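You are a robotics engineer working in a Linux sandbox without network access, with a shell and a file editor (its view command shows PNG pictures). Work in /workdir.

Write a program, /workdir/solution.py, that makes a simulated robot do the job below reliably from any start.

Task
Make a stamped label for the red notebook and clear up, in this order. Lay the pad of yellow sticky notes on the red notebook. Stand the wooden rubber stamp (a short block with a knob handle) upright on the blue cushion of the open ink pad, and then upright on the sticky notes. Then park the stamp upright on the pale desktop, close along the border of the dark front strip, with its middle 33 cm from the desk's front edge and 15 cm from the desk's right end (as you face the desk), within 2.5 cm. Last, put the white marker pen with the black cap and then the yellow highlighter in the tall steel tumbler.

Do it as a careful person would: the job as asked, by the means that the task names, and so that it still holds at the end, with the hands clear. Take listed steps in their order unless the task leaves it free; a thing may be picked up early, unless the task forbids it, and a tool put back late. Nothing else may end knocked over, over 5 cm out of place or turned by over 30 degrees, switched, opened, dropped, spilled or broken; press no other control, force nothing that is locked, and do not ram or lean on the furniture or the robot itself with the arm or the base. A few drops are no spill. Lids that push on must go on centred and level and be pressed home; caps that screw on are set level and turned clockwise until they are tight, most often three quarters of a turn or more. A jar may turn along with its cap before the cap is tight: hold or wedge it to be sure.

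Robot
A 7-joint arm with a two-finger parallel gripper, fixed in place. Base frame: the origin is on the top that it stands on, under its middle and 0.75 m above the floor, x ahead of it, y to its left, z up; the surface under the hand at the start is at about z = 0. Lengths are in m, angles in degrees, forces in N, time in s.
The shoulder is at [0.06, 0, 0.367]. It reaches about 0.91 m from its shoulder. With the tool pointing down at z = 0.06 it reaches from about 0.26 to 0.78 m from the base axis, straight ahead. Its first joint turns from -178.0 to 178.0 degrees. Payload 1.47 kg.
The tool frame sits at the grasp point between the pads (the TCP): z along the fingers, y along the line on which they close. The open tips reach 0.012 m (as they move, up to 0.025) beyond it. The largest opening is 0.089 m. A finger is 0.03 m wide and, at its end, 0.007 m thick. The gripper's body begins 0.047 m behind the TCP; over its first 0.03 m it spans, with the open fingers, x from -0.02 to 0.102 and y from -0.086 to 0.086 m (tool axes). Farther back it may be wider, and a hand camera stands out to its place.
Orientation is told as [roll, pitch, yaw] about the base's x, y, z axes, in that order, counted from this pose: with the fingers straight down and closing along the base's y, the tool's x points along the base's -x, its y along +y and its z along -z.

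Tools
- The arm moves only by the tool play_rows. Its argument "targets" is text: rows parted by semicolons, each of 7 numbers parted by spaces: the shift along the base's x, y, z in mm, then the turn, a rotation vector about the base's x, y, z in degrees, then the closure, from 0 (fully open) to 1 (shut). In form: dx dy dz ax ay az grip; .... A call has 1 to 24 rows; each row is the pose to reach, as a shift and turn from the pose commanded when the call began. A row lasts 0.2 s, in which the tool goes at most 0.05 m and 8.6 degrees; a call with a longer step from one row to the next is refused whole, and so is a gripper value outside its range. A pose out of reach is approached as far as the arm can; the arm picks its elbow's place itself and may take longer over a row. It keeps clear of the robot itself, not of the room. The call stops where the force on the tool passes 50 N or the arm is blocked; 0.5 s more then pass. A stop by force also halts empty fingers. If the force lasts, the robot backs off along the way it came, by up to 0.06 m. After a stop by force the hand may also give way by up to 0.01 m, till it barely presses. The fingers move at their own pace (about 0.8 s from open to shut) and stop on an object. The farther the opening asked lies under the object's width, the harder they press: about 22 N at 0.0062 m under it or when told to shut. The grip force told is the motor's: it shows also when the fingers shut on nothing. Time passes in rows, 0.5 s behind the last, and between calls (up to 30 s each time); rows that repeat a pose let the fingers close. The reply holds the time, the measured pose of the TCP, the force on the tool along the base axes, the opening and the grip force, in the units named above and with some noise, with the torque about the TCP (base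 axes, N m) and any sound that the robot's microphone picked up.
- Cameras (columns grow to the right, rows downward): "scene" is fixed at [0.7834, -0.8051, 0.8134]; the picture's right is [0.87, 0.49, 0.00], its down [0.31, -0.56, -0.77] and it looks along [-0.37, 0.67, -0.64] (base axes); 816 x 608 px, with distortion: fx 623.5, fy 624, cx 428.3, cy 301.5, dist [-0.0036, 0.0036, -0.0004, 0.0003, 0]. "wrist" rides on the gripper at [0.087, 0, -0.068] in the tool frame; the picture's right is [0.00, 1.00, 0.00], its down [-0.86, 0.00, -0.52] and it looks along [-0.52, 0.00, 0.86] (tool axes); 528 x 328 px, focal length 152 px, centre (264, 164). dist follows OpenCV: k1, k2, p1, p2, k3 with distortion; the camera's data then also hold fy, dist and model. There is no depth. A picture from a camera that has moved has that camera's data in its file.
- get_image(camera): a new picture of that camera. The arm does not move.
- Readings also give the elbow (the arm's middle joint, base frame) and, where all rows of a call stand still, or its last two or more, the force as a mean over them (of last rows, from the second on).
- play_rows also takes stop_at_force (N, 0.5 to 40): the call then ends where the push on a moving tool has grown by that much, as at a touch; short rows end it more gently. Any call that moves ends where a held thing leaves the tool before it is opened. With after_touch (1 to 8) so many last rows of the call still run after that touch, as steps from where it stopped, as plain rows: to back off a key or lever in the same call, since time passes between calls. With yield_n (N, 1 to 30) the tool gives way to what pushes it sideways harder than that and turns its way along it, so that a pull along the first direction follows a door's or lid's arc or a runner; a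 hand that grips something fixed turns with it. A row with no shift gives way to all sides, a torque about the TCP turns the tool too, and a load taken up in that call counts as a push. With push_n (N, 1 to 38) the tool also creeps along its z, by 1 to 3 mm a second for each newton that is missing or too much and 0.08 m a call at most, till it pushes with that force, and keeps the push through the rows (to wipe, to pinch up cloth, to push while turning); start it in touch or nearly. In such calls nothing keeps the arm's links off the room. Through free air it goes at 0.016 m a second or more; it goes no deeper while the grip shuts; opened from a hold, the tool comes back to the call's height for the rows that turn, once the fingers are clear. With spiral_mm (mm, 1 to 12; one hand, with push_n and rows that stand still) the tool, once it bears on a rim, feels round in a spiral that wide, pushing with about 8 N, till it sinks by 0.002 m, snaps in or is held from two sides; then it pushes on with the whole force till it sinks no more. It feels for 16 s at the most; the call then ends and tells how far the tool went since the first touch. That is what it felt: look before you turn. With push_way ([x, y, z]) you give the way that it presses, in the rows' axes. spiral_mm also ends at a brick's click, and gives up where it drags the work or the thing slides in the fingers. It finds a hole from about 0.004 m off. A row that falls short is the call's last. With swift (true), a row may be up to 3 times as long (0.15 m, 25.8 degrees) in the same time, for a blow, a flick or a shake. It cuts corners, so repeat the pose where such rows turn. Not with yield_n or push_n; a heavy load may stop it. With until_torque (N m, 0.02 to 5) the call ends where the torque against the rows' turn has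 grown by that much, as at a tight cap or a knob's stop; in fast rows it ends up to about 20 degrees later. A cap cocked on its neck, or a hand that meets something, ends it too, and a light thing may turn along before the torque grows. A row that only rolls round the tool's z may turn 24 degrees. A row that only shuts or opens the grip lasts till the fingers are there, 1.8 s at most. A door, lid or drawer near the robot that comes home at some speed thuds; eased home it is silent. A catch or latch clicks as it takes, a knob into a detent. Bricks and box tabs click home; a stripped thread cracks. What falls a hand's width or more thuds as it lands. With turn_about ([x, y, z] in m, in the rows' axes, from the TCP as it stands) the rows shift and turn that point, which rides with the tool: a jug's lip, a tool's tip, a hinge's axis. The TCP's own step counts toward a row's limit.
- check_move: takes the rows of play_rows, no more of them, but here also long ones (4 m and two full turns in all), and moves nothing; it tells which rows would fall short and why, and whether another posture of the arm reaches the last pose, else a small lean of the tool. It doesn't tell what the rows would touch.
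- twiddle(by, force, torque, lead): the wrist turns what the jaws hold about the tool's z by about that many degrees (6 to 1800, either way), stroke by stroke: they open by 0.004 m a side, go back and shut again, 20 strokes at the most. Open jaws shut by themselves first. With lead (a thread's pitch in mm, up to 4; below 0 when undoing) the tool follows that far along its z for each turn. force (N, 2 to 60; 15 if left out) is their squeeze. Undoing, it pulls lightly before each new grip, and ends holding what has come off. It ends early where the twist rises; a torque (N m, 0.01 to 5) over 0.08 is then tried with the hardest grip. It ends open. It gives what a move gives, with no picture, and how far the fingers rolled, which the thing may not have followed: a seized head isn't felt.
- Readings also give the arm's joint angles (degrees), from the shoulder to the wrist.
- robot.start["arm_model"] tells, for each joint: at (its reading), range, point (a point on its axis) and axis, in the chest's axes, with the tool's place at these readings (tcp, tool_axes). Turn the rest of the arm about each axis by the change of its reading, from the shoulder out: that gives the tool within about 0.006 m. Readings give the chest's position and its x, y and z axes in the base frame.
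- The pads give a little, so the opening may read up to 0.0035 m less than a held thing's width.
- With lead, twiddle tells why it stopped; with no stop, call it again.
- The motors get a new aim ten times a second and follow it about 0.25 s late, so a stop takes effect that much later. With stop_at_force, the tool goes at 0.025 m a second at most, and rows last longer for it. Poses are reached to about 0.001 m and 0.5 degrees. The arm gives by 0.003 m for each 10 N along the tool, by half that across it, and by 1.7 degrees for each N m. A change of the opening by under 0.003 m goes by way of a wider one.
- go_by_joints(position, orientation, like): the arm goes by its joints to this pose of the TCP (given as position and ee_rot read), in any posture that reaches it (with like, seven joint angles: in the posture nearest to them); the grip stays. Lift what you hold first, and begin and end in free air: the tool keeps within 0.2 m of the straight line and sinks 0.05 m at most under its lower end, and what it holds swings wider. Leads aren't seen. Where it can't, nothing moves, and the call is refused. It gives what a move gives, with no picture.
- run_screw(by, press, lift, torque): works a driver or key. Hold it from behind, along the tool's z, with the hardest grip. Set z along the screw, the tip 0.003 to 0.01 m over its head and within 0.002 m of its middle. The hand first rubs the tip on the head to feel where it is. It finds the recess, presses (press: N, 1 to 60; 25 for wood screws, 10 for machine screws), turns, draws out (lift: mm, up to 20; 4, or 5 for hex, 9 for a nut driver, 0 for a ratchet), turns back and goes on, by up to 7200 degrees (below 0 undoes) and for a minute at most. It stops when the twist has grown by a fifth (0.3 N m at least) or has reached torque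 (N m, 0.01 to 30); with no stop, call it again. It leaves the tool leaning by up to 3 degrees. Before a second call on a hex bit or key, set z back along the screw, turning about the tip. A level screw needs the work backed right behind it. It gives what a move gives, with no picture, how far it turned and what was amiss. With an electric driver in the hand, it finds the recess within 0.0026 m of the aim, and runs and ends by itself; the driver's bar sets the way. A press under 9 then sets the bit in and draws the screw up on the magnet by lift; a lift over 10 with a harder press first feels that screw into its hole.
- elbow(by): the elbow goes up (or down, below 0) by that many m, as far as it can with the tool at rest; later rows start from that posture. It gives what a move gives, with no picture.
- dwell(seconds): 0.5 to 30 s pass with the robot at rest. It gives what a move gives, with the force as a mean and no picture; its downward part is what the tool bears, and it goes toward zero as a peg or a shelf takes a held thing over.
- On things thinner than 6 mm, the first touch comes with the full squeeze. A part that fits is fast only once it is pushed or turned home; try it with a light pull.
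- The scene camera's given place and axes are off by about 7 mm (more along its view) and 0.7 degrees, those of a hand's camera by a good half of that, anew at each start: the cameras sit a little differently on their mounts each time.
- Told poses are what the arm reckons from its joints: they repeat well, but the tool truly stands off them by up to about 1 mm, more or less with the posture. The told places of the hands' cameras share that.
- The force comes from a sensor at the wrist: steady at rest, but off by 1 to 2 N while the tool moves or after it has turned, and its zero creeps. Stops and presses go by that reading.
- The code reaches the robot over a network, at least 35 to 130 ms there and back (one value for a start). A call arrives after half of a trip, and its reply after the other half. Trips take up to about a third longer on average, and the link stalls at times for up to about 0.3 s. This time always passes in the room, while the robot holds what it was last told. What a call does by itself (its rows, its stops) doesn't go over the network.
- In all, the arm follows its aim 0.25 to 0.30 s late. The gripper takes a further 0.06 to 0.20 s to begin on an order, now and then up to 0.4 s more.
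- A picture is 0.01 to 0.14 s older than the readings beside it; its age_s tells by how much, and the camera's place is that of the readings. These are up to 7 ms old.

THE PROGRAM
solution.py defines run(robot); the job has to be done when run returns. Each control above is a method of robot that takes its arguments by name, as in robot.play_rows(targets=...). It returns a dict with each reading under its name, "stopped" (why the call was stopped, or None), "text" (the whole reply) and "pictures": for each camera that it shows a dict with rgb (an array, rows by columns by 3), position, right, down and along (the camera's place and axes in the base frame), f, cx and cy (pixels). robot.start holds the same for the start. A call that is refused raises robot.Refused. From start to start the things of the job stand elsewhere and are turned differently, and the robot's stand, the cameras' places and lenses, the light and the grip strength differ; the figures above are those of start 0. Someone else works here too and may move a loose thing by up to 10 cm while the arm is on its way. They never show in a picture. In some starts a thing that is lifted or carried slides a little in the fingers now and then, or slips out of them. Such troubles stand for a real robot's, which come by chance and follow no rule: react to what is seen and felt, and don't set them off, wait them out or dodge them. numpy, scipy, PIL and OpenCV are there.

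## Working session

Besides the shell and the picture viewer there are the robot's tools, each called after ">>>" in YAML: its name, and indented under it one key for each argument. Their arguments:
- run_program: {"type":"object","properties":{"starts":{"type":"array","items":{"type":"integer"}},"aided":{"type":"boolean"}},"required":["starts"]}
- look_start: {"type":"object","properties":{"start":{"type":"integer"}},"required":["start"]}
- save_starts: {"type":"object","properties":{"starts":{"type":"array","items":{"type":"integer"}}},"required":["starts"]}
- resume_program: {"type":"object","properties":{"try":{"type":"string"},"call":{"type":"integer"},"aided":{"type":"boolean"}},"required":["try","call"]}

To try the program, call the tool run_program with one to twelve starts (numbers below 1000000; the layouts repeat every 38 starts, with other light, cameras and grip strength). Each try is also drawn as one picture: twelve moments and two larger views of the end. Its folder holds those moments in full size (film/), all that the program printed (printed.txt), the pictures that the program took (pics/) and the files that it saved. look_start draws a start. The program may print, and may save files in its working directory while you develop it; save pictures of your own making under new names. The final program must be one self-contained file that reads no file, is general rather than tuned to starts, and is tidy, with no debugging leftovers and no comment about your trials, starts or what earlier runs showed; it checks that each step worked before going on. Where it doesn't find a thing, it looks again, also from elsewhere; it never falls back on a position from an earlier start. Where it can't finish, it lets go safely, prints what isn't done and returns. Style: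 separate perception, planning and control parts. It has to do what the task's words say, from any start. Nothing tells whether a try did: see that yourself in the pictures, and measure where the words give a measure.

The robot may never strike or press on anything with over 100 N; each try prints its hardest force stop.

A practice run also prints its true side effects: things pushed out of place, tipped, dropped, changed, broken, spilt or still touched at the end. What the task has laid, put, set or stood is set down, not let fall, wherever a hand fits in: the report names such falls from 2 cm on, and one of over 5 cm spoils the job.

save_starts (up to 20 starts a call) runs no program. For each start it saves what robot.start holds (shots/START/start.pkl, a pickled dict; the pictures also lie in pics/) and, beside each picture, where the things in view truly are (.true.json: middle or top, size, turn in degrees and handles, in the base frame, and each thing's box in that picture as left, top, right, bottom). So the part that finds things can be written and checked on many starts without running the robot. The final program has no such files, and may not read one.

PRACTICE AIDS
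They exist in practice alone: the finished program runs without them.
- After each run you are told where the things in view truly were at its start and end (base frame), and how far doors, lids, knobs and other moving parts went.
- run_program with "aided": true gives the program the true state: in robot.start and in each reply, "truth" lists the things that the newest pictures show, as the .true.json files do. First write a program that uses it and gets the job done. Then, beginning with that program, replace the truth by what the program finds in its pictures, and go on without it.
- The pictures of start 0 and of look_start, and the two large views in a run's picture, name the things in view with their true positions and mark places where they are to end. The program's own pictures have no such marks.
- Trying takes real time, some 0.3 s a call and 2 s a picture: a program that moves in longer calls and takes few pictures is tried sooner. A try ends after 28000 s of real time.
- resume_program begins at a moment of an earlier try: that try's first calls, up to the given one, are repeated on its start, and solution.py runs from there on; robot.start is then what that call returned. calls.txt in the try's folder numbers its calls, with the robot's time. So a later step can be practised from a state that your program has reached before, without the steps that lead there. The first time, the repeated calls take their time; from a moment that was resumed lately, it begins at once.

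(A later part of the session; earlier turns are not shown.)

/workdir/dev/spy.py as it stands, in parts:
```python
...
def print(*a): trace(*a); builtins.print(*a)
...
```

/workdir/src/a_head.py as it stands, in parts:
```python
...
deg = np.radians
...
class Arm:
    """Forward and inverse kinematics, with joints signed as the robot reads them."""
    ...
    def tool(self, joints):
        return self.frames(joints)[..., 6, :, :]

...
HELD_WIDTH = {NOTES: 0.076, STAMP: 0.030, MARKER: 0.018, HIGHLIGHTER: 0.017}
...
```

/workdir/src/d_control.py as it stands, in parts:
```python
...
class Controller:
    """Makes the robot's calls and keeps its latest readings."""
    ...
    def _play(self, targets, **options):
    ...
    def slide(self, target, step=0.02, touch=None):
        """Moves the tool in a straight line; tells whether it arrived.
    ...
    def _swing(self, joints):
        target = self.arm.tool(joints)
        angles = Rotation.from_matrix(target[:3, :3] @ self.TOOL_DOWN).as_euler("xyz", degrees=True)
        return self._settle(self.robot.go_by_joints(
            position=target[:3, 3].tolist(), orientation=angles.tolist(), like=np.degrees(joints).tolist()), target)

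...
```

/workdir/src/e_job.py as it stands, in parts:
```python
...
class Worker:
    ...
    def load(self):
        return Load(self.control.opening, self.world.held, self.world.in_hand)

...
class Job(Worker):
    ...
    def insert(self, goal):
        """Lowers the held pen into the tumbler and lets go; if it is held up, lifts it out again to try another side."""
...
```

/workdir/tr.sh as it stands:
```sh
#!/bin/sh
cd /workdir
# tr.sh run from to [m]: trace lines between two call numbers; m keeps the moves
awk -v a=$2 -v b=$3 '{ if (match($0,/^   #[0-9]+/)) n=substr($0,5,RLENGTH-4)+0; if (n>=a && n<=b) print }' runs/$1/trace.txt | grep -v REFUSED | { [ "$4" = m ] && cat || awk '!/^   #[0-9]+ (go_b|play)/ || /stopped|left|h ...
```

>>> run_program:
  starts: [76,77,78,79,80,81,83,88,89]
  aided: true

```text
start 76: the program ran to its end; ended at 243 s after 146 calls; force stops 0; side effects: none; picture: runs/018_start76/film.png
truly, at the start (base frame, m): sticky notes middle [0.655, -0.348, 0.005], turned 160.0 degrees; notebook middle [0.453, -0.243, 0.007], turned 99.0 degrees; rubber stamp middle [0.756, -0.152, 0.039], turned 0.0 degrees; ink pad top [0.713, 0.104, 0.014], turned -150.0 degrees; marker pen middle [0.375, 0.082, 0.009], turned -151.0 degrees; steel tumbler middle [0.516, 0.063, 0.08], turned 106.0 degrees; highlighter middle [0.139, -0.174, 0.009], turned -82.0 degrees; rechargeable cell middle [0.473, 0.21, 0.007], turned -9.0 degrees; rechargeable cell middle [0.457, 0.3, 0.007], turned 24.0 degrees; right charger spring contact middle [0.368, 0.306, 0.02], slid to -0.0 (shut 0.0, open 0.004); rechargeable cell middle [0.438, 0.184, 0.007], turned 5.0 degrees; rechargeable cell middle [0.417, 0.199, 0.007], turned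 -6.0 degrees; black disc case lid middle [0.58, 0.26, 0.009], turned to -0.0 degrees (shut 0.0, open 170.0); blank disc middle [0.58, 0.26, 0.005], turned 20.0 degrees; left charger spring contact middle [0.332, 0.306, 0.02], slid to -0.0 (shut 0.0, open 0.004); battery charger middle [0.35, 0.289, 0.012], turned 0.0 degrees
truly, at the end (base frame, m): sticky notes middle [0.457, -0.24, 0.018], turned -80.0 degrees; notebook middle [0.453, -0.243, 0.007], turned 99.0 degrees; rubber stamp middle [0.75, -0.057, 0.039], turned 1.0 degrees; ink pad top [0.712, 0.104, 0.014], turned -150.0 degrees; marker pen middle [0.516, 0.062, 0.072], turned -59.0 degrees; steel tumbler middle [0.516, 0.063, 0.08], turned 106.0 degrees; highlighter middle [0.502, 0.071, 0.065], turned 131.0 degrees
truly, parts that move: right charger spring contact slides from 0 (shut) to 4 (open) mm: -0 at the start, -0 to -0 on the way, -0 at the end; black disc case lid turns from 0 (shut) to 170 (open) degrees: -0 at the start, -0 to -0 on the way, -0 at the end; left charger spring contact slides from 0 (shut) to 4 (open) mm: -0 at the start, -0 to -0 on the way, -0 at the end; white disc case lid turns from 0 (shut) to 170 (open) degrees: -0 at the start, -0 to -0 on the way, -0 at the end; disc write button slides from 0 (shut) to 2 (open) mm: -0 at the start, -0 to -0 on the way, -0 at the end; disc writer lid turns from 0 (shut) to 100 (open) degrees: -0 at the start, -0 to -0 on the way, -0 at the end

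start 77: the program ran to its end; ended at 244 s after 145 calls; force stops 0; side effects: none; picture: runs/018_start77/film.png
truly, at the start (base frame, m): sticky notes middle [0.614, -0.363, 0.005], turned 169.0 degrees; notebook middle [0.58, -0.176, 0.007], turned 32.0 degrees; rubber stamp middle [0.838, -0.18, 0.039], turned 0.0 degrees; ink pad top [0.697, 0.11, 0.014], turned -123.0 degrees; desk right wing top [0.1, 0.02, 0.0], turned 0.0 degrees; marker pen middle [0.559, 0.094, 0.009], turned 55.0 degrees; steel tumbler middle [0.378, 0.123, 0.08], turned 113.0 degrees; highlighter middle [0.293, -0.232, 0.009], turned 83.0 degrees
truly, at the end (base frame, m): sticky notes middle [0.586, -0.177, 0.018], turned -147.0 degrees; notebook middle [0.58, -0.176, 0.007], turned 32.0 degrees; rubber stamp middle [0.802, -0.06, 0.039], turned 0.0 degrees; ink pad top [0.696, 0.109, 0.014], turned -123.0 degrees; desk right wing top [0.1, 0.02, 0.0], turned 0.0 degrees; steel tumbler middle [0.378, 0.123, 0.08], turned 113.0 degrees
truly, parts that move: right charger spring contact slides from 0 (shut) to 4 (open) mm: -0 at the start, -0 to -0 on the way, -0 at the end; disc write button slides from 0 (shut) to 2 (open) mm: -0 at the start, -0 to -0 on the way, -0 at the end; black disc case lid turns from 0 (shut) to 170 (open) degrees: -0 at the start, -0 to -0 on the way, -0 at the end; white disc case lid turns from 0 (shut) to 170 (open) degrees: -0 at the start, -0 to -0 on the way, -0 at the end; left charger spring contact slides from 0 (shut) to 4 (open) mm: -0 at the start, -0 to -0 on the way, -0 at the end; disc writer lid turns from 0 (shut) to 100 (open) degrees: -0 at the start, -0 to -0 on the way, -0 at the end
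   MOVED marker pen [0.375 0.123 0.072] 94.0 -> [0.38  0.119 0.072] 94.0

start 78: the program ran to its end; ended at 873 s after 498 calls; force stops 0; side effects: stamp on the floor; picture: runs/018_start78/film.png
truly, at the start (base frame, m): sticky notes middle [0.871, -0.123, 0.005], turned 9.0 degrees; notebook middle [0.486, -0.223, 0.007], turned -63.0 degrees; rubber stamp middle [0.844, -0.247, 0.039], turned 0.0 degrees; ink pad top [0.649, 0.071, 0.014], turned -109.0 degrees; marker pen middle [0.378, 0.079, 0.009], turned 113.0 degrees; steel tumbler middle [0.524, -0.026, 0.08], turned 124.0 degrees; highlighter middle [0.159, -0.222, 0.009], turned 71.0 degrees
truly, at the end (base frame, m): sticky notes middle [0.486, -0.227, 0.018], turned -143.0 degrees; notebook middle [0.486, -0.223, 0.007], turned -63.0 degrees; ink pad top [0.649, 0.071, 0.014], turned -109.0 degrees; marker pen middle [0.378, 0.079, 0.009], turned 113.0 degrees; steel tumbler middle [0.524, -0.026, 0.08], turned 124.0 degrees; highlighter middle [0.159, -0.222, 0.009], turned 71.0 degrees
truly, parts that move: disc write button slides from 0 (shut) to 2 (open) mm: -0 at the start, -0 to -0 on the way, -0 at the end; black disc case lid turns from 0 (shut) to 170 (open) degrees: -0 at the start, -0 to -0 on the way, -0 at the end; right charger spring contact slides from 0 (shut) to 4 (open) mm: -0 at the start, -0 to -0 on the way, -0 at the end; white disc case lid turns from 0 (shut) to 170 (open) degrees: -0 at the start, -0 to -0 on the way, -0 at the end; disc writer lid turns from 0 (shut) to 100 (open) degrees: -0 at the start, -0 to -0 on the way, -0 at the end; left charger spring contact slides from 0 (shut) to 4 (open) mm: -0 at the start, -0 to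 -0 on the way, -0 at the end
Trouble: the rubber stamp slipped out of the fingers.
Trouble: the rubber stamp couldn't be taken.
Trouble: the rubber stamp couldn't be taken.
Trouble: the rubber stamp couldn't be taken.
Trouble: the rubber stamp couldn't be taken.
Trouble: the rubber stamp is out of reach.
Trouble: the rubber stamp is out of reach.
Trouble: the rubber stamp is out of reach.
Trouble: the rubber stamp is out of reach.
Trouble: the rubber stamp is out of reach.
Not done: stand the stamp on the ink pad.
Not done: stand the stamp on the sticky notes.
Not done: park the stamp.
Not done: put the marker pen in the tumbler.
Not done: put the highlighter in the tumbler.

start 79: the program ran to its end; ended at 254 s after 153 calls; force stops 0; side effects: none; picture: runs/018_start79/film.png
truly, at the start (base frame, m): sticky notes middle [0.888, -0.133, 0.005], turned -98.0 degrees; notebook middle [0.556, -0.139, 0.007], turned -115.0 degrees; rubber stamp middle [0.752, -0.175, 0.039], turned 0.0 degrees; ink pad top [0.693, 0.027, 0.014], turned -3.0 degrees; marker pen middle [0.273, 0.06, 0.009], turned 151.0 degrees; steel tumbler middle [0.506, 0.037, 0.08], turned -104.0 degrees; highlighter middle [0.233, -0.301, 0.009], turned 132.0 degrees
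truly, at the end (base frame, m): sticky notes middle [0.555, -0.141, 0.018], turned 145.0 degrees; notebook middle [0.556, -0.139, 0.007], turned -115.0 degrees; rubber stamp middle [0.801, -0.06, 0.039], turned 180.0 degrees; ink pad top [0.693, 0.027, 0.014], turned -3.0 degrees; desk right wing top [0.1, 0.02, 0.0], turned 0.0 degrees; marker pen middle [0.517, 0.036, 0.072], turned 172.0 degrees; steel tumbler middle [0.506, 0.037, 0.08], turned -104.0 degrees
truly, parts that move: right charger spring contact slides from 0 (shut) to 4 (open) mm: -0 at the start, -0 to -0 on the way, -0 at the end; disc write button slides from 0 (shut) to 2 (open) mm: -0 at the start, -0 to -0 on the way, -0 at the end; left charger spring contact slides from 0 (shut) to 4 (open) mm: -0 at the start, -0 to -0 on the way, -0 at the end; white disc case lid turns from 0 (shut) to 170 (open) degrees: -0 at the start, -0 to -0 on the way, -0 at the end; black disc case lid turns from 0 (shut) to 170 (open) degrees: -0 at the start, -0 to -0 on the way, -0 at the end; disc writer lid turns from 0 (shut) to 100 (open) degrees: -0 at the start, -0 to -0 on the way, -0 at the end

start 80: the program ran to its end; ended at 243 s after 144 calls; force stops 0; side effects: none; picture: runs/018_start80/film.png
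truly, at the start (base frame, m): sticky notes middle [0.73, -0.114, 0.005], turned 157.0 degrees; notebook middle [0.536, -0.168, 0.007], turned -135.0 degrees; rubber stamp middle [0.688, -0.333, 0.039], turned 0.0 degrees; ink pad top [0.853, 0.09, 0.014], turned -114.0 degrees; desk right wing top [0.15, 0.02, 0.0], turned 0.0 degrees; marker pen middle [0.313, 0.088, 0.009], turned -140.0 degrees; steel tumbler middle [0.618, 0.112, 0.08], turned -120.0 degrees; highlighter middle [0.201, -0.196, 0.009], turned 89.0 degrees
truly, at the end (base frame, m): sticky notes middle [0.537, -0.173, 0.018], turned 135.0 degrees; notebook middle [0.536, -0.168, 0.007], turned -135.0 degrees; rubber stamp middle [0.847, -0.059, 0.039], turned -180.0 degrees; ink pad top [0.852, 0.09, 0.014], turned -114.0 degrees; desk right wing top [0.15, 0.02, 0.0], turned 0.0 degrees; marker pen middle [0.619, 0.11, 0.072], turned -60.0 degrees; steel tumbler middle [0.618, 0.112, 0.08], turned -120.0 degrees
truly, parts that move: disc write button slides from 0 (shut) to 2 (open) mm: -0 at the start, -0 to -0 on the way, -0 at the end; right charger spring contact slides from 0 (shut) to 4 (open) mm: -0 at the start, -0 to -0 on the way, -0 at the end; left charger spring contact slides from 0 (shut) to 4 (open) mm: -0 at the start, -0 to -0 on the way, -0 at the end; black disc case lid turns from 0 (shut) to 170 (open) degrees: -0 at the start, -0 to -0 on the way, -0 at the end; white disc case lid turns from 0 (shut) to 170 (open) degrees: -0 at the start, -0 to -0 on the way, -0 at the end; disc writer lid turns from 0 (shut) to 100 (open) degrees: -0 at the start, -0 to -0 on the way, -0 at the end

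start 81: the program ran to its end; ended at 246 s after 150 calls; force stops 0; side effects: none; picture: runs/018_start81/film.png
truly, at the start (base frame, m): sticky notes middle [0.742, -0.35, 0.005], turned -91.0 degrees; notebook middle [0.571, -0.221, 0.007], turned -162.0 degrees; rubber stamp middle [0.776, -0.262, 0.039], turned 0.0 degrees; ink pad top [0.873, 0.07, 0.014], turned 82.0 degrees; desk right wing top [0.15, 0.02, 0.0], turned 0.0 degrees; marker pen middle [0.442, -0.014, 0.009], turned 179.0 degrees; steel tumbler middle [0.577, 0.017, 0.08], turned 97.0 degrees; highlighter middle [0.325, -0.083, 0.009], turned -10.0 degrees
truly, at the end (base frame, m): sticky notes middle [0.568, -0.224, 0.018], turned 8.0 degrees; notebook middle [0.571, -0.221, 0.007], turned -162.0 degrees; rubber stamp middle [0.851, -0.06, 0.039], turned -175.0 degrees; ink pad top [0.873, 0.07, 0.014], turned 82.0 degrees; desk right wing top [0.15, 0.02, 0.0], turned 0.0 degrees; marker pen middle [0.582, 0.024, 0.072], turned 51.0 degrees; steel tumbler middle [0.577, 0.017, 0.08], turned 97.0 degrees
truly, parts that move: disc write button slides from 0 (shut) to 2 (open) mm: -0 at the start, -0 to -0 on the way, -0 at the end; right charger spring contact slides from 0 (shut) to 4 (open) mm: -0 at the start, -0 to -0 on the way, -0 at the end; left charger spring contact slides from 0 (shut) to 4 (open) mm: -0 at the start, -0 to -0 on the way, -0 at the end; black disc case lid turns from 0 (shut) to 170 (open) degrees: -0 at the start, -0 to -0 on the way, -0 at the end; white disc case lid turns from 0 (shut) to 170 (open) degrees: -0 at the start, -0 to -0 on the way, -0 at the end; disc writer lid turns from 0 (shut) to 100 (open) degrees: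 -0 at the start, -0 to -0 on the way, -0 at the end
   MOVED marker pen [0.573 0.011 0.072] -49.0 -> [0.581 0.024 0.072] 52.0

start 83: the program ran to its end; ended at 244 s after 148 calls; force stops 0; side effects: none; picture: runs/018_start83/film.png
truly, at the start (base frame, m): sticky notes middle [0.754, -0.308, 0.005], turned -128.0 degrees; notebook middle [0.45, -0.2, 0.007], turned 0.0 degrees; rubber stamp middle [0.75, -0.078, 0.039], turned 0.0 degrees; ink pad top [0.789, 0.107, 0.014], turned 114.0 degrees; marker pen middle [0.433, 0.017, 0.009], turned -27.0 degrees; steel tumbler middle [0.248, 0.098, 0.08], turned -46.0 degrees; highlighter middle [0.32, -0.203, 0.009], turned -121.0 degrees
truly, at the end (base frame, m): sticky notes middle [0.452, -0.201, 0.018], turned 0.0 degrees; notebook middle [0.45, -0.2, 0.007], turned 0.0 degrees; rubber stamp middle [0.751, -0.059, 0.039], turned 179.0 degrees; ink pad top [0.79, 0.107, 0.014], turned 114.0 degrees; steel tumbler middle [0.248, 0.098, 0.08], turned -46.0 degrees
truly, parts that move: black disc case lid turns from 0 (shut) to 170 (open) degrees: -0 at the start, -0 to -0 on the way, -0 at the end; right charger spring contact slides from 0 (shut) to 4 (open) mm: -0 at the start, -0 to -0 on the way, -0 at the end; white disc case lid turns from 0 (shut) to 170 (open) degrees: -0 at the start, -0 to -0 on the way, -0 at the end; disc write button slides from 0 (shut) to 2 (open) mm: -0 at the start, -0 to -0 on the way, -0 at the end; disc writer lid turns from 0 (shut) to 100 (open) degrees: -0 at the start, -0 to -0 on the way, -0 at the end; left charger spring contact slides from 0 (shut) to 4 (open) mm: -0 at the start, -0 to -0 on the way, -0 at the end

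start 88: the program ran to its end; ended at 247 s after 147 calls; force stops 0; side effects: none; picture: runs/018_start88/film.png
truly, at the start (base frame, m): sticky notes middle [0.602, -0.358, 0.005], turned 177.0 degrees; notebook middle [0.458, -0.158, 0.007], turned -178.0 degrees; rubber stamp middle [0.7, -0.126, 0.039], turned 0.0 degrees; ink pad top [0.64, 0.076, 0.014], turned 169.0 degrees; marker pen middle [0.262, 0.003, 0.009], turned -8.0 degrees; steel tumbler middle [0.321, 0.138, 0.08], turned 140.0 degrees; highlighter middle [0.091, -0.21, 0.009], turned -152.0 degrees
truly, at the end (base frame, m): sticky notes middle [0.457, -0.16, 0.018], turned -177.0 degrees; notebook middle [0.458, -0.158, 0.007], turned -178.0 degrees; rubber stamp middle [0.752, -0.06, 0.039], turned 0.0 degrees; ink pad top [0.639, 0.076, 0.014], turned 169.0 degrees; marker pen middle [0.322, 0.141, 0.072], turned -132.0 degrees; steel tumbler middle [0.321, 0.138, 0.08], turned 140.0 degrees
truly, parts that move: black disc case lid turns from 0 (shut) to 170 (open) degrees: -0 at the start, -0 to -0 on the way, -0 at the end; right charger spring contact slides from 0 (shut) to 4 (open) mm: -0 at the start, -0 to -0 on the way, -0 at the end; white disc case lid turns from 0 (shut) to 170 (open) degrees: -0 at the start, -0 to -0 on the way, -0 at the end; disc write button slides from 0 (shut) to 2 (open) mm: -0 at the start, -0 to -0 on the way, -0 at the end; left charger spring contact slides from 0 (shut) to 4 (open) mm: -0 at the start, -0 to -0 on the way, -0 at the end; disc writer lid turns from 0 (shut) to 100 (open) degrees: -0 at the start, -0 to -0 on the way, -0 at the end

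start 89: the program ran to its end; ended at 262 s after 162 calls; force stops 0; side effects: none; picture: runs/018_start89/film.png
truly, at the start (base frame, m): sticky notes middle [0.856, -0.221, 0.005], turned -175.0 degrees; notebook middle [0.501, -0.139, 0.007], turned -52.0 degrees; rubber stamp middle [0.689, -0.168, 0.039], turned 0.0 degrees; ink pad top [0.814, 0.04, 0.014], turned 46.0 degrees; desk right wing top [0.1, 0.02, 0.0], turned 0.0 degrees; marker pen middle [0.25, 0.114, 0.009], turned 165.0 degrees; steel tumbler middle [0.546, 0.077, 0.08], turned -42.0 degrees; highlighter middle [0.227, -0.057, 0.009], turned -58.0 degrees
truly, at the end (base frame, m): sticky notes middle [0.505, -0.145, 0.018], turned -151.0 degrees; notebook middle [0.501, -0.139, 0.007], turned -52.0 degrees; rubber stamp middle [0.801, -0.06, 0.039], turned -1.0 degrees; ink pad top [0.814, 0.04, 0.014], turned 46.0 degrees; desk right wing top [0.1, 0.02, 0.0], turned 0.0 degrees; steel tumbler middle [0.546, 0.077, 0.08], turned -42.0 degrees; highlighter middle [0.532, 0.09, 0.065], turned 83.0 degrees
truly, parts that move: right charger spring contact slides from 0 (shut) to 4 (open) mm: -0 at the start, -0 to -0 on the way, -0 at the end; disc write button slides from 0 (shut) to 2 (open) mm: -0 at the start, -0 to -0 on the way, -0 at the end; black disc case lid turns from 0 (shut) to 170 (open) degrees: -0 at the start, -0 to -0 on the way, -0 at the end; white disc case lid turns from 0 (shut) to 170 (open) degrees: -0 at the start, -0 to -0 on the way, -0 at the end; left charger spring contact slides from 0 (shut) to 4 (open) mm: -0 at the start, -0 to -0 on the way, -0 at the end; disc writer lid turns from 0 (shut) to 100 (open) degrees: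 -0 at the start, -0 to -0 on the way, -0 at the end
Trouble: the sticky notes slipped out of the fingers.
```

```bash
cd /workdir && python3 dev/chk.py 018
```

```text
018_start76 | g L | g L | g L | g L | g L 0.173 | g L 0.160 cpu 52 wall 505
018_start77 | g L | g L | g L | g L | g L 0.086 | g L 0.149 cpu 54 wall 518
018_start78 | g L | g slip u1 E#47:rub[-63,292,733] u2 E#52:rub[-47,357,734] E#54:rub[-47,357,733] u1 E#57:rub[-45,332,728] E#59:rub[-74,288,732] E#61:rub[-74,287,728] u1 E#70:rub[-632,197,726] E#78:rub[-572,108,750] E#80:rub[-572,108,750] E#82:rub[-573,104,750] E#85:rub[-573,105,750] g u1 E#94:rub[-573,103,750] E#97:rub[-573,104,750] g u1 E#106:rub[-573,104,750] E#109:rub[-573,104,750] g u1 E#118:rub[-573,105,750] u1 E#126:rub[-573,105,750] g u1 E#139:rub[-573,105,750] u1 E#145:rub[-573,105,749] g u1 E#156:rub[-573,105,749] u1 E#164:rub[-573,105,749] g u1 E#177:rub[-573,105,749] [the rubber stamp couldn't be taken.] E#179:rub[-574,104,749] E#182:rub[-573,104,749] g u1 E#191:rub[-573,104,749] E#194:rub[-573,104,749] g u1 E#203:rub[-594,44,750] E#205:rub[-594,44,750] E#207:rub[-594,43,750] E#210:rub[-594,43,750] g u1 E#219:rub[-577,97,750] E#221:rub[-577,97,750] E#223:rub[-576,98,750] E#226:rub[-576,98,750] g u1 E#235:rub[-576,99,750] E#238:rub[-576,98,750] g u1 E#247:rub[-594,43,750] E#249:rub[-594,43,750] E#251:rub[-595,42,750] u1 E#259:rub[-577,97,750] E#261:rub[-577,97,750] E#263:rub[-576,98,750] [the rubber stamp couldn't be taken.] E#265:rub[-576,98,750] E#268:rub[-576,98,750] g u1 E#277:rub[-594,43,750] E#279:rub[-594,43,750] E#281:rub[-576,97,750] E#283:rub[-576,98,750] E#285:rub[-576,98,750] E#288:rub[-576,98,750] g u1 E#297:rub[-576,99,750] E#300:rub[-576,99,750] g u1 E#309:rub[-576,99,750] u1 E#315:rub[-595,43,750] E#317:rub[-595,43,750] E#319:rub[-595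,42,750] u1 E#327:rub[-595,42,750] g u1 E#340:rub[-576,97,750] E#342:rub[-576,97,750] E#344:rub[-576,98,750] u1 E#351:rub[-595,42,750] E#353:rub[-595,42,750] E#355:rub[-595,42,750] [the rubber stamp couldn't be taken.] E#357:rub[-595,42,750] u1 E#365:rub[-576,97,750] E#367:rub[-576,98,750] E#369:rub[-595,42,750] E#371:rub[-595,42,750] E#373:rub[-577,98,750] E#375:rub[-577,98,750] E#377:rub[-577,98,750] E#380:rub[-577,99,750] g E#383:rub[-576,98,750] E#389:rub[-576,98,750] E#392:rub[-576,98,750] g E#395:rub[-575,98,750] E#401:rub[-595,42,750] E#403:rub[-595,43,750] E#405:rub[-576,97,750] E#407:rub[-576,98,750] E#409:rub[-576,98,750] E#412:rub[-576,98,750] g u1 E#421:rub[-576,99,750] E#424:rub[-566,201,734] E#427:rub[-647,241,726] [the rubber stamp couldn't be taken.] E#429:rub[-647,242,726] E#432:rub[-647,244,726] g E#435:rub[-647,245,726] E#440:rub[-647,245,726] PULL [the rubber stamp is out of reach.] E#443:rub[-647,245,726] E#446:rub[-647,245,726] g E#449:rub[-647,247,726] E#454:rub[-647,246,726] PULL [the rubber stamp is out of reach.] E#457:rub[-647,246,726] E#460:rub[-647,246,726] g E#463:rub[-647,247,726] E#468:rub[-647,246,726] PULL [the rubber stamp is out of reach.] E#471:rub[-647,246,726] E#474:rub[-647,246,726] g E#477:rub[-647,247,726] E#482:rub[-647,247,726] PULL [the rubber stamp is out of reach.] E#485:rub[-648,246,726] E#488:rub[-647,246,725] g E#491:rub[-647,247,725] E#496:rub[-647,247,725] PULL [the rubber stamp is out of reach.] cpu 144 wall 1410
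018_start79 | PULL g L | g L | g L | g L | g L 0.273 | g L 0.128 cpu 54 wall 522
018_start80 | g L | g L | g L | g L | g L 0.225 | g L 0.203 cpu 52 wall 505
018_start81 | g L | g L | g L | g L | g L 0.146 | g L 0.299 cpu 51 wall 518
018_start83 | g L | g L | g L | g L | g L 0.214 | g L 0.093 cpu 51 wall 518
018_start88 | g L | g L | g L | g L | g L 0.259 | g L 0.125 cpu 46 wall 508
018_start89 | g u1 slip g E#39:not[3,-6,-1] L | g u1 L | g L | g L | g L 0.245 | g L 0.117 cpu 52 wall 551
```

```bash
cd /workdir && grep -n "STEP\|Trouble" runs/018_start78/trace.txt | head -30; ./tr.sh 018_start78 35 100 | head -90
```

```text
7:STEP sticky notes notebook 96
33:STEP rubber stamp ink pad 184
51:Trouble: the rubber stamp slipped out of the fingers.
204:Trouble: the rubber stamp couldn't be taken.
310:Trouble: the rubber stamp couldn't be taken.
422:Trouble: the rubber stamp couldn't be taken.
512:Trouble: the rubber stamp couldn't be taken.
534:Trouble: the rubber stamp is out of reach.
556:Trouble: the rubber stamp is out of reach.
578:Trouble: the rubber stamp is out of reach.
600:Trouble: the rubber stamp is out of reach.
622:Trouble: the rubber stamp is out of reach.
#36 look w 0.4s rubber e[-1,0,0] y1/0 t0/0
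grasp rubber stamp
#39 look w 0.2s rubber e[-1,0,0] y0/0 t0/0
#42 look w 0.2s rubber e[0,0,1] y0/0 t1/1
bring 
#43 go_b t90.2 p[834,-9,158] F[0.6,0.9,1.1] g0.0/19 q[3,65,-10,51,14,49,7] dq31 the held thing left the tool; the commanded pose is now the  {'heard': 'thud,thud'}
Trouble: the rubber stamp slipped out of the fingers.
withdraw 
find rubber stamp
#46 look w 0.6s rubber UNSEEN e[61,291,750] y-10/9 t0/0
adopt rubber stamp e[-63,292,733] y86/9 t104/0
#47 look s 0.6s rubber e[-63,292,733] y86/9 t104/0
#49 look w 0.8s rubber UNSEEN e[-63,292,733] y86/9 t104/0
#50 look s 0.3s rubber UNSEEN e[-63,292,733] y86/9 t104/0
adopt rubber stamp e[-47,357,734] y87/9 t108/0
#52 look w 0.3s rubber e[-47,357,734] y87/9 t108/0
#54 look ws 0.8s rubber e[-47,357,733] y91/9 t106/0
#56 look w 0.2s rubber UNSEEN e[-47,357,733] y91/9 t106/0
adopt rubber stamp e[-45,332,728] y170/9 t95/0
#57 look s 0.3s rubber e[-45,332,728] y170/9 t95/0
adopt rubber stamp e[-74,288,732] y164/9 t111/0
#59 look w 0.3s rubber e[-74,288,732] y164/9 t111/0
#61 look ws 0.9s rubber e[-74,287,728] y168/9 t110/0
adopt rubber stamp e[-632,198,726] y179/9 t90/0
#69 look w 0.4s rubber UNSEEN e[-632,197,726] y179/9 t90/0
#70 look s 0.6s rubber e[-632,197,726] y178/9 t90/0
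adopt rubber stamp e[-546,194,726] y180/9 t90/0
adopt rubber stamp e[-572,108,750] y-107/9 t0/0
#78 look w 0.5s rubber e[-572,108,750] y-107/9 t0/0
#80 look ws 0.9s rubber e[-572,108,750] y-107/9 t0/0
#82 look w 0.3s rubber e[-573,104,750] y-108/9 t0/0
approach rubber stamp
#85 look w 0.4s rubber e[-573,105,750] y-108/9 t0/0
grasp rubber stamp
#88 look w 0.5s rubber UNSEEN e[-573,105,750] y-108/9 t0/0
find rubber stamp
#94 look w 0.3s rubber e[-573,103,750] y-109/9 t0/0
approach rubber stamp
#97 look w 0.4s rubber e[-573,104,750] y-109/9 t0/0
grasp rubber stamp
#100 look w 0.4s rubber UNSEEN e[-573,104,750] y-109/9 t0/0
```

```bash
cd /workdir && ./tr.sh 018_start78 30 46 m; grep -n REFUSED runs/018_start78/trace.txt | head; sed -n 38,48p runs/018_start78/calls.txt | cut -c1-400; ls runs/018_start78/pics | head -30; ls runs/018_start78/film
```

```text
#30 play t71.0 p[526,-198,96] F[-0.2,0.3,-0.6] g88.9/0 q[-15,48,5,89,-34,77,151]  
#31 look w 0.1s sticky e[1,0,-1] y-143/-143 t0/0
STEP rubber stamp ink pad 184
find rubber stamp
#32 go_b t75.1 p[796,-232,180] F[-0.1,0.0,0.1] g88.9/0 q[-18,55,1,68,0,32,0] dq1  
#33 look w 0.1s rubber e[-1,0,0] y1/0 t0/0
approach rubber stamp
#34 play t77.2 p[796,-232,180] F[-0.3,0.0,-0.1] g62.0/0 q[-18,55,1,68,0,32,0]  
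#35 go_b t79.9 p[789,-247,118] F[0.0,0.0,-0.4] g62.0/0 q[-25,60,12,76,63,6,-84] dq0  
#36 look w 0.4s rubber e[-1,0,0] y1/0 t0/0
grasp rubber stamp
#37 play t81.2 p[789,-247,118] F[0.1,0.0,-0.3] g62.0/0 q[-25,60,12,76,63,6,-84]  
#38 play t84.6 p[839,-247,68] F[-0.1,-0.2,0.2] g62.0/0 q[-18,77,3,52,55,13,-68]  
#39 look w 0.2s rubber e[-1,0,0] y0/0 t0/0
#40 play t86.1 p[839,-247,68] F[-0.4,0.0,0.0] g29.3/26 q[-18,77,3,53,55,12,-69]  
#41 play t87.5 p[838,-247,114] F[-0.2,0.1,-0.3] g29.3/26 q[-18,70,2,59,54,14,-67]  
#42 look w 0.2s rubber e[0,0,1] y0/0 t1/1
bring 
#43 go_b t90.2 p[834,-9,158] F[0.6,0.9,1.1] g0.0/19 q[3,65,-10,51,14,49,7] dq31 the held thing left the tool; the commanded pose is now the  {'heard': 'thud,thud'}
#44 play t91.6 p[833,-14,156] F[-0.1,0.2,0.2] g62.0/0 q[3,65,-10,50,14,49,8]  
Trouble: the rubber stamp slipped out of the fingers.
withdraw 
find rubber stamp
#45 go_b t93.5 p[757,4,180] F[-0.2,0.2,-0.2] g62.0/0 q[0,40,0,96,0,20,0] dq0  
#46 look w 0.6s rubber UNSEEN e[61,291,750] y-10/9 t0/0
adopt rubber stamp e[-63,292,733] y86/9 t104/0
38 84.6 s play_rows
39 84.7 s get_image
40 86.1 s play_rows
41 87.5 s play_rows
42 87.6 s get_image
43 90.2 s go_by_joints
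44 91.6 s play_rows
45 93.5 s go_by_joints
46 93.5 s get_image
47 94.3 s get_image
48 96.5 s go_by_joints
000_scene.json
000_scene.png
000_wrist.json
000_wrist.png
004_wrist.json
004_wrist.png
005_scene.json
005_scene.png
007_wrist.json
007_wrist.png
008_scene.json
008_scene.png
010_wrist.json
010_wrist.png
011_scene.json
011_scene.png
014_wrist.json
014_wrist.png
017_wrist.json
017_wrist.png
021_wrist.json
021_wrist.png
025_wrist.json
025_wrist.png
029_wrist.json
029_wrist.png
030_scene.json
030_scene.png
037_wrist.json
037_wrist.png
00_0s.png
01_62s.png
02_98s.png
03_128s.png
04_191s.png
05_301s.png
06_421s.png
07_482s.png
08_562s.png
09_620s.png
10_717s.png
11_873s.png
```

```bash
cd /workdir && python3 - <<'E'
import pickle
log=pickle.load(open('runs/018_start78/log.pkl','rb'))
for i in range(38,48):
    n,kw,r=log[i]
    print(i,n,{k:(v if k!='targets' else v[:80]) for k,v in kw.items()})
    if 'text' in r and n!='get_image': print('    ',r['text'][:700].replace('\n',' | '))
    for t in r.get('truth') or []:
        if t['name']=='rubber stamp': print('    T',t)
E
```

```text
38 play_rows {'targets': '12.374 0.000 -12.374 0.000 0.000 -0.000 0.303; 24.749 0.000 -24.749 0.000 0.000 ', 'stop_at_force': 6.0}
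     time_s: 84.6 | position: [0.8389, -0.2467, 0.0684] | ee_rot: [-0.1, 44.9, 180.0] | force: [-0.1, -0.2, 0.2] | wrist_torque: [0.01, 0.01, 0.01] | finger_gap: 0.062 | grasp_force: 0.1 | joint angles: [-18.1, 77.0, 3.0, 52.5, 54.6, 12.6, -68.5] | elbow: [0.3432, -0.09, 0.382] | joints allow a turn about the tool's z of: [250.0, -170.0] | chest position: [0.0001, -0.0001, 0.367] | chest axes: [[1.0, 0.0, 0.0], [0.0, 1.0, 0.0], [0.0, 0.0, 1.0]]
    T {'name': 'rubber stamp', 'centre': [0.844, -0.247, 0.039], 'size': [0.062, 0.03, 0.078], 'yaw': 0.0, 'tilt': 0, 'foot_top_z': [0.0, 0.078]}
39 get_image {'camera': 'wrist'}
    T {'name': 'rubber stamp', 'centre': [0.844, -0.247, 0.039], 'size': [0.062, 0.03, 0.078], 'yaw': 0.0, 'tilt': 0, 'foot_top_z': [0.0, 0.078]}
40 play_rows {'targets': '0.000 0.000 0.000 0.000 0.000 0.000 1.000'}
     time_s: 86.1 | position: [0.8387, -0.2468, 0.0683] | ee_rot: [-0.2, 44.9, 179.9] | force: [-0.4, 0.0, 0.0] | mean force: [-0.29, 0.07, -0.02] | wrist_torque: [0.01, -0.07, 0.0] | finger_gap: 0.0293 | grasp_force: 25.8 | joint angles: [-18.2, 77.0, 3.1, 52.6, 54.6, 12.5, -68.6] | elbow: [0.3432, -0.09, 0.382] | joints allow a turn about the tool's z of: [250.0, -170.0] | chest position: [0.0001, -0.0001, 0.367] | chest axes: [[1.0, 0.0, 0.0], [0.0, 1.0, 0.0], [0.0, 0.0, 1.0]]
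    T {'name': 'rubber stamp', 'centre': [0.844, -0.247, 0.039], 'size': [0.062, 0.03, 0.078], 'yaw': 0.0, 'tilt': 0, 'foot_top_z': [0.0, 0.078]}
41 play_rows {'targets': '0.000 0.000 15.000 0.000 0.000 0.000 1.000; 0.000 0.000 30.000 0.000 0.000 0.000'}
     time_s: 87.5 | position: [0.8383, -0.2474, 0.1137] | ee_rot: [-0.2, 44.9, 179.9] | force: [-0.2, 0.1, -0.3] | wrist_torque: [-0.02, -0.02, -0.02] | finger_gap: 0.0293 | grasp_force: 25.8 | joint angles: [-17.8, 69.6, 1.6, 58.9, 54.0, 13.7, -66.6] | elbow: [0.339, -0.0881, 0.42] | joints allow a turn about the tool's z of: [250.0, -170.0] | chest position: [0.0001, -0.0001, 0.367] | chest axes: [[1.0, 0.0, 0.0], [0.0, 1.0, 0.0], [0.0, 0.0, 1.0]]
    T {'name': 'rubber stamp', 'centre': [0.843, -0.248, 0.084], 'size': [0.062, 0.03, 0.078], 'yaw': 0.0, 'tilt': 1, 'foot_top_z': [0.045, 0.124]}
42 get_image {'camera': 'wrist'}
    T {'name': 'rubber stamp', 'centre': [0.844, -0.248, 0.084], 'size': [0.062, 0.03, 0.078], 'yaw': 0.0, 'tilt': 1, 'foot_top_z': [0.045, 0.124]}
43 go_by_joints {'position': [0.7640133226307797, 0.0619046557698095, 0.18142073650795296], 'orientation': [-8.605596690040615, -4.900106962596795, 142.54354508459602], 'like': [-0.8432251424243724, 57.81786072332471, 5.846195058364251, 54.27210434049592, 5.229452678134658, 66.36726124141832, 38.0]}
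     time_s: 90.2 | position: [0.8335, -0.0086, 0.1575] | ee_rot: [-6.1, 15.7, 164.8] | force: [0.6, 0.9, 1.1] | wrist_torque: [0.0, 0.08, 0.02] | finger_gap: 0.0 | grasp_force: 19.2 | joint angles: [3.4, 64.6, -9.6, 50.6, 13.8, 48.9, 7.3] | elbow: [0.347, 0.0089, 0.446] | chest position: [0.0001, -0.0, 0.367] | chest axes: [[1.0, 0.0002, 0.0], [-0.0002, 1.0, -0.0001], [0.0, 0.0001, 1.0]] | heard: thud, thud | stopped: the held thing left the tool; the commanded pose is now the measured one
    T {'name': 'rubber stamp', 'centre': [0.734, -0.289, -0.689], 'size': [0.062, 0.03, 0.078], 'yaw': 9.0, 'tilt': 16, 'foot_top_z': [-0.735, -0.643]}
44 play_rows {'targets': '0.000 0.000 0.000 0.000 0.000 0.000 0.303'}
     time_s: 91.6 | position: [0.833, -0.0141, 0.1556] | ee_rot: [-5.7, 15.7, 164.4] | force: [-0.1, 0.2, 0.2] | mean force: [0.0, 0.18, 0.06] | wrist_torque: [-0.02, -0.01, 0.0] | finger_gap: 0.062 | grasp_force: 0.0 | joint angles: [3.3, 64.9, -10.0, 50.5, 13.7, 48.9, 7.6] | elbow: [0.347, 0.0081, 0.4449] | joints allow a turn about the tool's z of: [180.0, -200.0] | chest position: [0.0001, -0.0001, 0.367] | chest axes: [[1.0, 0.0, 0.0], [0.0, 1.0, 0.0], [0.0, 0.0, 1.0]]
    T {'name': 'rubber stamp', 'centre': [0.746, -0.287, -0.711], 'size': [0.062, 0.03, 0.078], 'yaw': 9.0, 'tilt': 0, 'foot_top_z': [-0.75, -0.672]}
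45 go_by_joints {'position': [0.7567242242705553, 0.0034632502325336557, 0.17960328171006687], 'orientation': [1.2722218725854067e-14, 24.99999999999997, -179.70693321868052], 'like': [0.2930667813194566, 39.51923204937712, 3.858323014994359e-17, 95.65265640396514, -2.7371028486611703e-19, 19.828111546657766, 0.0]}
     time_s: 93.5 | position: [0.7566, 0.0037, 0.1798] | ee_rot: [0.0, 24.9, -179.7] | force: [-0.2, 0.2, -0.2] | wrist_torque: [-0.01, -0.05, -0.01] | finger_gap: 0.062 | grasp_force: 0.0 | joint angles: [0.4, 39.5, -0.1, 95.5, 0.1, 20.0, -0.1] | elbow: [0.2872, 0.0019, 0.5599] | chest position: [0.0001, -0.0001, 0.367] | chest axes: [[1.0, 0.0, 0.0], [0.0, 1.0, 0.0], [0.0, 0.0, 1.0]]
    T {'name': 'rubber stamp', 'centre': [0.746, -0.287, -0.711], 'size': [0.062, 0.03, 0.078], 'yaw': 9.0, 'tilt': 0, 'foot_top_z': [-0.75, -0.672]}
46 get_image {'camera': 'wrist'}
    T {'name': 'rubber stamp', 'centre': [0.746, -0.287, -0.711], 'size': [0.062, 0.03, 0.078], 'yaw': 9.0, 'tilt': 0, 'foot_top_z': [-0.75, -0.672]}
47 get_image {'camera': 'scene'}
```

```bash
cd /workdir && ls runs/018_start78/pics | sed -n 30,50p; python3 - <<'E'
from PIL import Image
a=Image.open('runs/018_start78/pics/030_scene.png').convert('RGB'); 
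import glob
fs=sorted(glob.glob('runs/018_start78/pics/*_scene.png'))
print(fs[:9])
b=Image.open([f for f in fs if int(f.split('/')[-1][:3])>30][0]).convert('RGB')
w=Image.new('RGB',(1632,608)); w.paste(a,(0,0)); w.paste(b,(816,0)); w.resize((1400,521)).save('/tmp/ex.jpg',quality=85)
E
```

```text
037_wrist.png
040_wrist.json
040_wrist.png
043_wrist.json
043_wrist.png
047_wrist.json
047_wrist.png
051_wrist.json
051_wrist.png
056_wrist.json
056_wrist.png
057_scene.json
057_scene.png
059_wrist.json
059_wrist.png
060_scene.json
060_scene.png
062_wrist.json
062_wrist.png
063_wrist.json
063_wrist.png
['runs/018_start78/pics/000_scene.png', 'runs/018_start78/pics/005_scene.png', 'runs/018_start78/pics/008_scene.png', 'runs/018_start78/pics/011_scene.png', 'runs/018_start78/pics/030_scene.png', 'runs/018_start78/pics/057_scene.png', 'runs/018_start78/pics/060_scene.png', 'runs/018_start78/pics/064_scene.png', 'runs/018_start78/pics/067_scene.png']
```

View /tmp/ex.jpg

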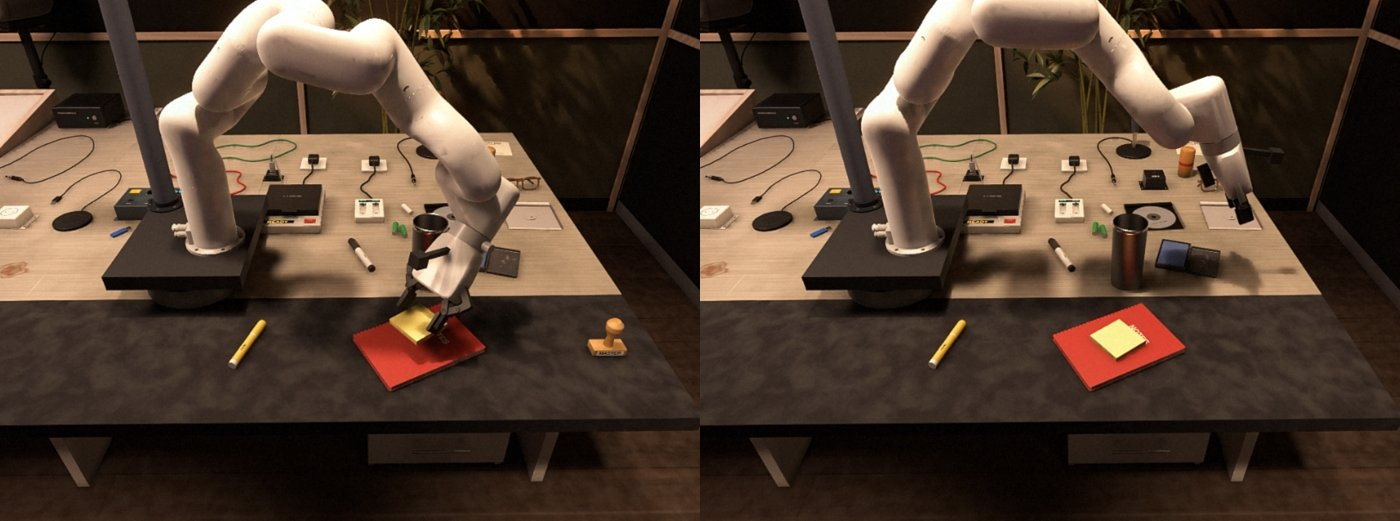

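```bash
cd /workdir && export OMP_NUM_THREADS=1 OPENBLAS_NUM_THREADS=1; grep desk runs/018_start78/trace.txt | head -3; python3 - <<'E'
import pickle,sys,glob,numpy as np
sys.path.insert(0,'/workdir')
exec(open('src/a_head.py').read())
log=pickle.load(open('runs/018_start78/log.pkl','rb'))
arm=Arm(log[0][2])
a=deg(log[41][2]['joint angles']); b=deg(log[43][1]['like'])
for f in np.linspace(0,1,11):
    print('%.1f'%f,np.round(1000*arm.tool(a+f*(b-a))[:3,3]).astype(int))
# all slips in logs
for d in sorted(glob.glob('runs/*/log.pkl')):
    try: log=pickle.load(open(d,'rb'))
    except Exception as e: continue
    last=None; tr={}
    for i,(n,kw,r) in enumerate(log):
        if 'left the tool' in (r.get('stopped') or ''):
            held=None
            now={t['name']:t for t in r.get('truth') or []}
            later={}
            for _,_,r2 in log[i+1:i+6]:
                for t in r2.get('truth') or []: later[t['name']]=t
            p0=np.array(last['position'])
            cand=[(np.linalg.norm(np.array(t['centre'])-p0),k) for k,t in tr.items() if k in HELD_WIDTH and 'centre' in t]
            if cand:
                k=min(cand)[1]
                print(d[5:16],i,n[:4],k[:6],'dt%.1f'%(r['time_s']-last['time_s']),'from',np.round(p0*1000).astype(int),'stop',np.round(1000*np.array(r['position'])).astype(int),'aim',np.round(1000*np.array(kw.get('position',[0]))).astype(int),'lies',np.round(1000*np.array(later.get(k,{}).get('centre',[0]))).astype(int),later.get(k,{}).get('tilt'))
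        if 'position' in r: last=r
        for t in r.get('truth') or []: tr[t['name']]=t
E
```

```text
   desk 0.0 border -0.076 front -0.322 end 0.950
0.0 [ 838 -248  114]
0.1 [ 850 -202  124]
0.2 [ 857 -158  132]
0.3 [ 857 -116  140]
0.4 [852 -78 146]
0.5 [844 -43 152]
0.6 [832 -12 157]
0.7 [817  14 162]
0.8 [800  34 168]
0.9 [782  50 174]
1.0 [764  62 181]Traceback (most recent call last):
  File "<stdin>", line 14, in <module>
ValueError: too many values to unpack (expected 3)
```

```bash
cd /workdir && cat > dev/sl.py <<'E'
import pickle,sys,glob,numpy as np
H=('sticky notes','rubber stamp','marker pen','highlighter')
for d in sorted(glob.glob('/workdir/runs/%s*/log.pkl'%(sys.argv[1] if len(sys.argv)>1 else ''))):
    try: log=pickle.load(open(d,'rb'))
    except Exception as e: continue
    if len(log[0])!=3: continue
    last=None; tr={}
    for i,(n,kw,r) in enumerate(log):
        if 'left the tool' in (r.get('stopped') or ''):
            later={}
            for _,_,r2 in log[i:i+6]:
                for t in r2.get('truth') or []: later[t['name']]=t
            p0=np.array(last['position'])
            cand=[(np.linalg.norm(np.array(t['centre'])-p0),k) for k,t in tr.items() if k in H and 'centre' in t]
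            if cand:
                k=min(cand)[1]; f=lambda v:np.round(1000*np.array(v)).astype(int).tolist()
                print(d[14:25],i,n[:4],k[:6],'dt%.1f'%(r['time_s']-last['time_s']),'from',f(p0),'stop',f(r['position']),'aim',f(kw.get('position',[])),'lies',f(later.get(k,{}).get('centre',[])),later.get(k,{}).get('tilt'),r.get('heard'))
        if 'position' in r: last=r
        for t in r.get('truth') or []: tr[t['name']]=t
E
python3 dev/sl.py | sed 's/, /,/g'
```

```text
010_start2/ 18 go_b sticky dt1.0 from [880,-50,69] stop [879,-49,68] aim [723,-82,138] lies [893,-46,5] 0 None
010_start2/ 29 go_b sticky dt1.0 from [868,-53,69] stop [868,-54,69] aim [711,-71,238] lies [889,-48,5] 0 None
011_start13 113 go_b highli dt3.1 from [250,-93,76] stop [442,-88,239] aim [453,-80,254] lies [333,-91,9] 18 None
011_start13 128 go_b highli dt1.2 from [352,-52,76] stop [352,-52,76] aim [486,39,354] lies [329,-80,8] 36 None
014_start10 86 go_b rubber dt4.1 from [479,-152,138] stop [758,-89,123] aim [799,-60,119] lies [617,-184,15] 90 None
014_start10 229 play rubber dt1.2 from [608,-216,45] stop [608,-215,65] aim [] lies [619,-170,15] 90 None
014_start13 102 go_b marker dt0.9 from [297,99,76] stop [297,99,75] aim [497,67,262] lies [250,112,9] 0 None
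014_start19 144 go_b highli dt2.5 from [292,96,279] stop [308,-9,258] aim [347,-46,297] lies [173,87,8] 108 thud
014_start22 85 play rubber dt1.3 from [453,-537,120] stop [454,-537,110] aim [] lies [452,-539,39] 0 None
014_start37 107 go_b marker dt2.9 from [429,-71,72] stop [413,-106,179] aim [427,-76,231] lies [379,-91,9] 18 None
015_start10 75 play rubber dt2.1 from [684,91,133] stop [684,91,101] aim [] lies [739,45,25] 101 None
015_start19 62 go_b rubber dt3.3 from [809,105,128] stop [621,-258,140] aim [583,-288,144] lies [852,-39,23] 108 None
015_start22 119 play marker dt2.1 from [169,-40,34] stop [263,-75,54] aim [] lies [143,-80,10] 36 None
016_start19 48 play rubber dt1.0 from [809,103,96] stop [810,103,95] aim [] lies [878,89,25] 102 None
017_start19 56 play sticky dt2.3 from [532,-84,19] stop [532,-84,63] aim [] lies [532,-83,5] 0 None
018_start78 43 go_b rubber dt2.7 from [838,-247,114] stop [834,-9,158] aim [764,62,181] lies [746,-287,-711] 0 thud,thud
018_start89 22 go_b sticky dt1.2 from [841,-226,69] stop [840,-225,66] aim [704,-208,270] lies [853,-225,5] 0 None
```

```bash
cd /workdir && cat src/a_head.py > solution.py && cat >> solution.py <<'E'
def run(robot):
    import pickle
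    log=pickle.load(open('/workdir/runs/018_start78/log.pkl','rb'))
    arm=Arm(log[0][2])
    a=deg(log[41][2]['joint angles']); b=deg(log[43][1]['like'])
    def T(r):
        for t in r.get('truth') or []:
            if t['name']=='rubber stamp': return t['centre'],t['yaw'],t['tilt']
    q=a+0.2*(b-a); target=arm.tool(q)
    angles = Rotation.from_matrix(target[:3, :3] @ np.diag([-1.0, 1.0, -1.0])).as_euler("xyz", degrees=True)
    r=robot.go_by_joints(position=target[:3, 3].tolist(), orientation=angles.tolist(), like=np.degrees(q).tolist())
    print(r['time_s'],r['position'],r['finger_gap'],r['stopped'],r.get('heard'),T(r))
    for k in range(14):
        r=robot.get_image(camera='scene'); print(r.get('time_s'),T(r))
E
```

```text
(no output)
```

>>> resume_program:
  try: "018_start78"
  call: 42
  aided: true

```text
start 78: the program ran to its end; ended at 91 s after 15 calls; force stops 0; side effects: stamp tipped; picture: runs/019_start78/film.png
truly, at the start (base frame, m): sticky notes middle [0.871, -0.123, 0.005], turned 9.0 degrees; notebook middle [0.486, -0.223, 0.007], turned -63.0 degrees; rubber stamp middle [0.844, -0.247, 0.039], turned 0.0 degrees; ink pad top [0.649, 0.071, 0.014], turned -109.0 degrees; marker pen middle [0.378, 0.079, 0.009], turned 113.0 degrees; steel tumbler middle [0.524, -0.026, 0.08], turned 124.0 degrees; highlighter middle [0.159, -0.222, 0.009], turned 71.0 degrees
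truly, at the end (base frame, m): sticky notes middle [0.486, -0.227, 0.018], turned -143.0 degrees; notebook middle [0.486, -0.223, 0.007], turned -63.0 degrees; rubber stamp middle [0.895, -0.094, 0.015], turned -34.0 degrees; ink pad top [0.649, 0.071, 0.014], turned -109.0 degrees; marker pen middle [0.378, 0.079, 0.009], turned 113.0 degrees; steel tumbler middle [0.524, -0.026, 0.08], turned 124.0 degrees; highlighter middle [0.159, -0.222, 0.009], turned 71.0 degrees; ink pad middle [0.683, 0.059, 0.008], turned -109.0 degrees; white disc case lid middle [0.84, 0.26, 0.009], turned to -0.0 degrees (shut 0.0, open 170.0)
truly, parts that move: disc write button slides from 0 (shut) to 2 (open) mm: -0 at the start, -0 to -0 on the way, -0 at the end; black disc case lid turns from 0 (shut) to 170 (open) degrees: -0 at the start, -0 to -0 on the way, -0 at the end; white disc case lid turns from 0 (shut) to 170 (open) degrees: -0 at the start, -0 to -0 on the way, -0 at the end
89.0 [0.8571, -0.1576, 0.1332] 0.0 None None ([0.895, -0.094, 0.015], -34.0, 90)
None ([0.895, -0.094, 0.015], -34.0, 90)
None ([0.895, -0.094, 0.015], -34.0, 90)
None ([0.895, -0.094, 0.015], -34.0, 90)
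None ([0.895, -0.094, 0.015], -34.0, 90)
None ([0.895, -0.094, 0.015], -34.0, 90)
None ([0.895, -0.094, 0.015], -34.0, 90)
None ([0.895, -0.094, 0.015], -34.0, 90)
None ([0.895, -0.094, 0.015], -34.0, 90)
None ([0.895, -0.094, 0.015], -34.0, 90)
None ([0.895, -0.094, 0.015], -34.0, 90)
None ([0.895, -0.094, 0.015], -34.0, 90)
None ([0.895, -0.094, 0.015], -34.0, 90)
None ([0.895, -0.094, 0.015], -34.0, 90)
None ([0.895, -0.094, 0.015], -34.0, 90)
```

```bash
cd /workdir && cat src/a_head.py src/d_control.py > solution.py && cat >> solution.py <<'E'
def run(robot):
    import pickle
    log=pickle.load(open('/workdir/runs/018_start78/log.pkl','rb'))
    arm=Arm(log[0][2])
    a=deg(log[41][2]['joint angles']); b=deg(log[43][1]['like'])
    def T(r):
        for t in r.get('truth') or []:
            if t['name']=='rubber stamp': return t['centre'],t['yaw'],t['tilt']
    robot.start=dict(log[41][2]); c=Controller(robot,arm); c.closure=CLOSURE
    def P():
        r=c.readings; print(r['time_s'],r['position'],r['finger_gap'],r['grasp_force'],(r['stopped'] or '')[:20],r.get('heard'),T(r))
    if CLOSURE<1: c._play([c.aim]); P()
    if MODE=='joints':
        c._swing(a+0.2*(b-a)); P()
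    else:
        for f in (0.05,0.1,0.15,0.2):
            ok=c.slide(arm.tool(a+f*(b-a)),step=0.012); P()
            if not ok: break
    c._play([c.aim]); P()
E
cp solution.py /tmp/exp_base.py; printf 'CLOSURE=1-(0.030-0.0062)/0.089\nMODE="joints"\n' >> solution.py
```

```text
(no output)
```

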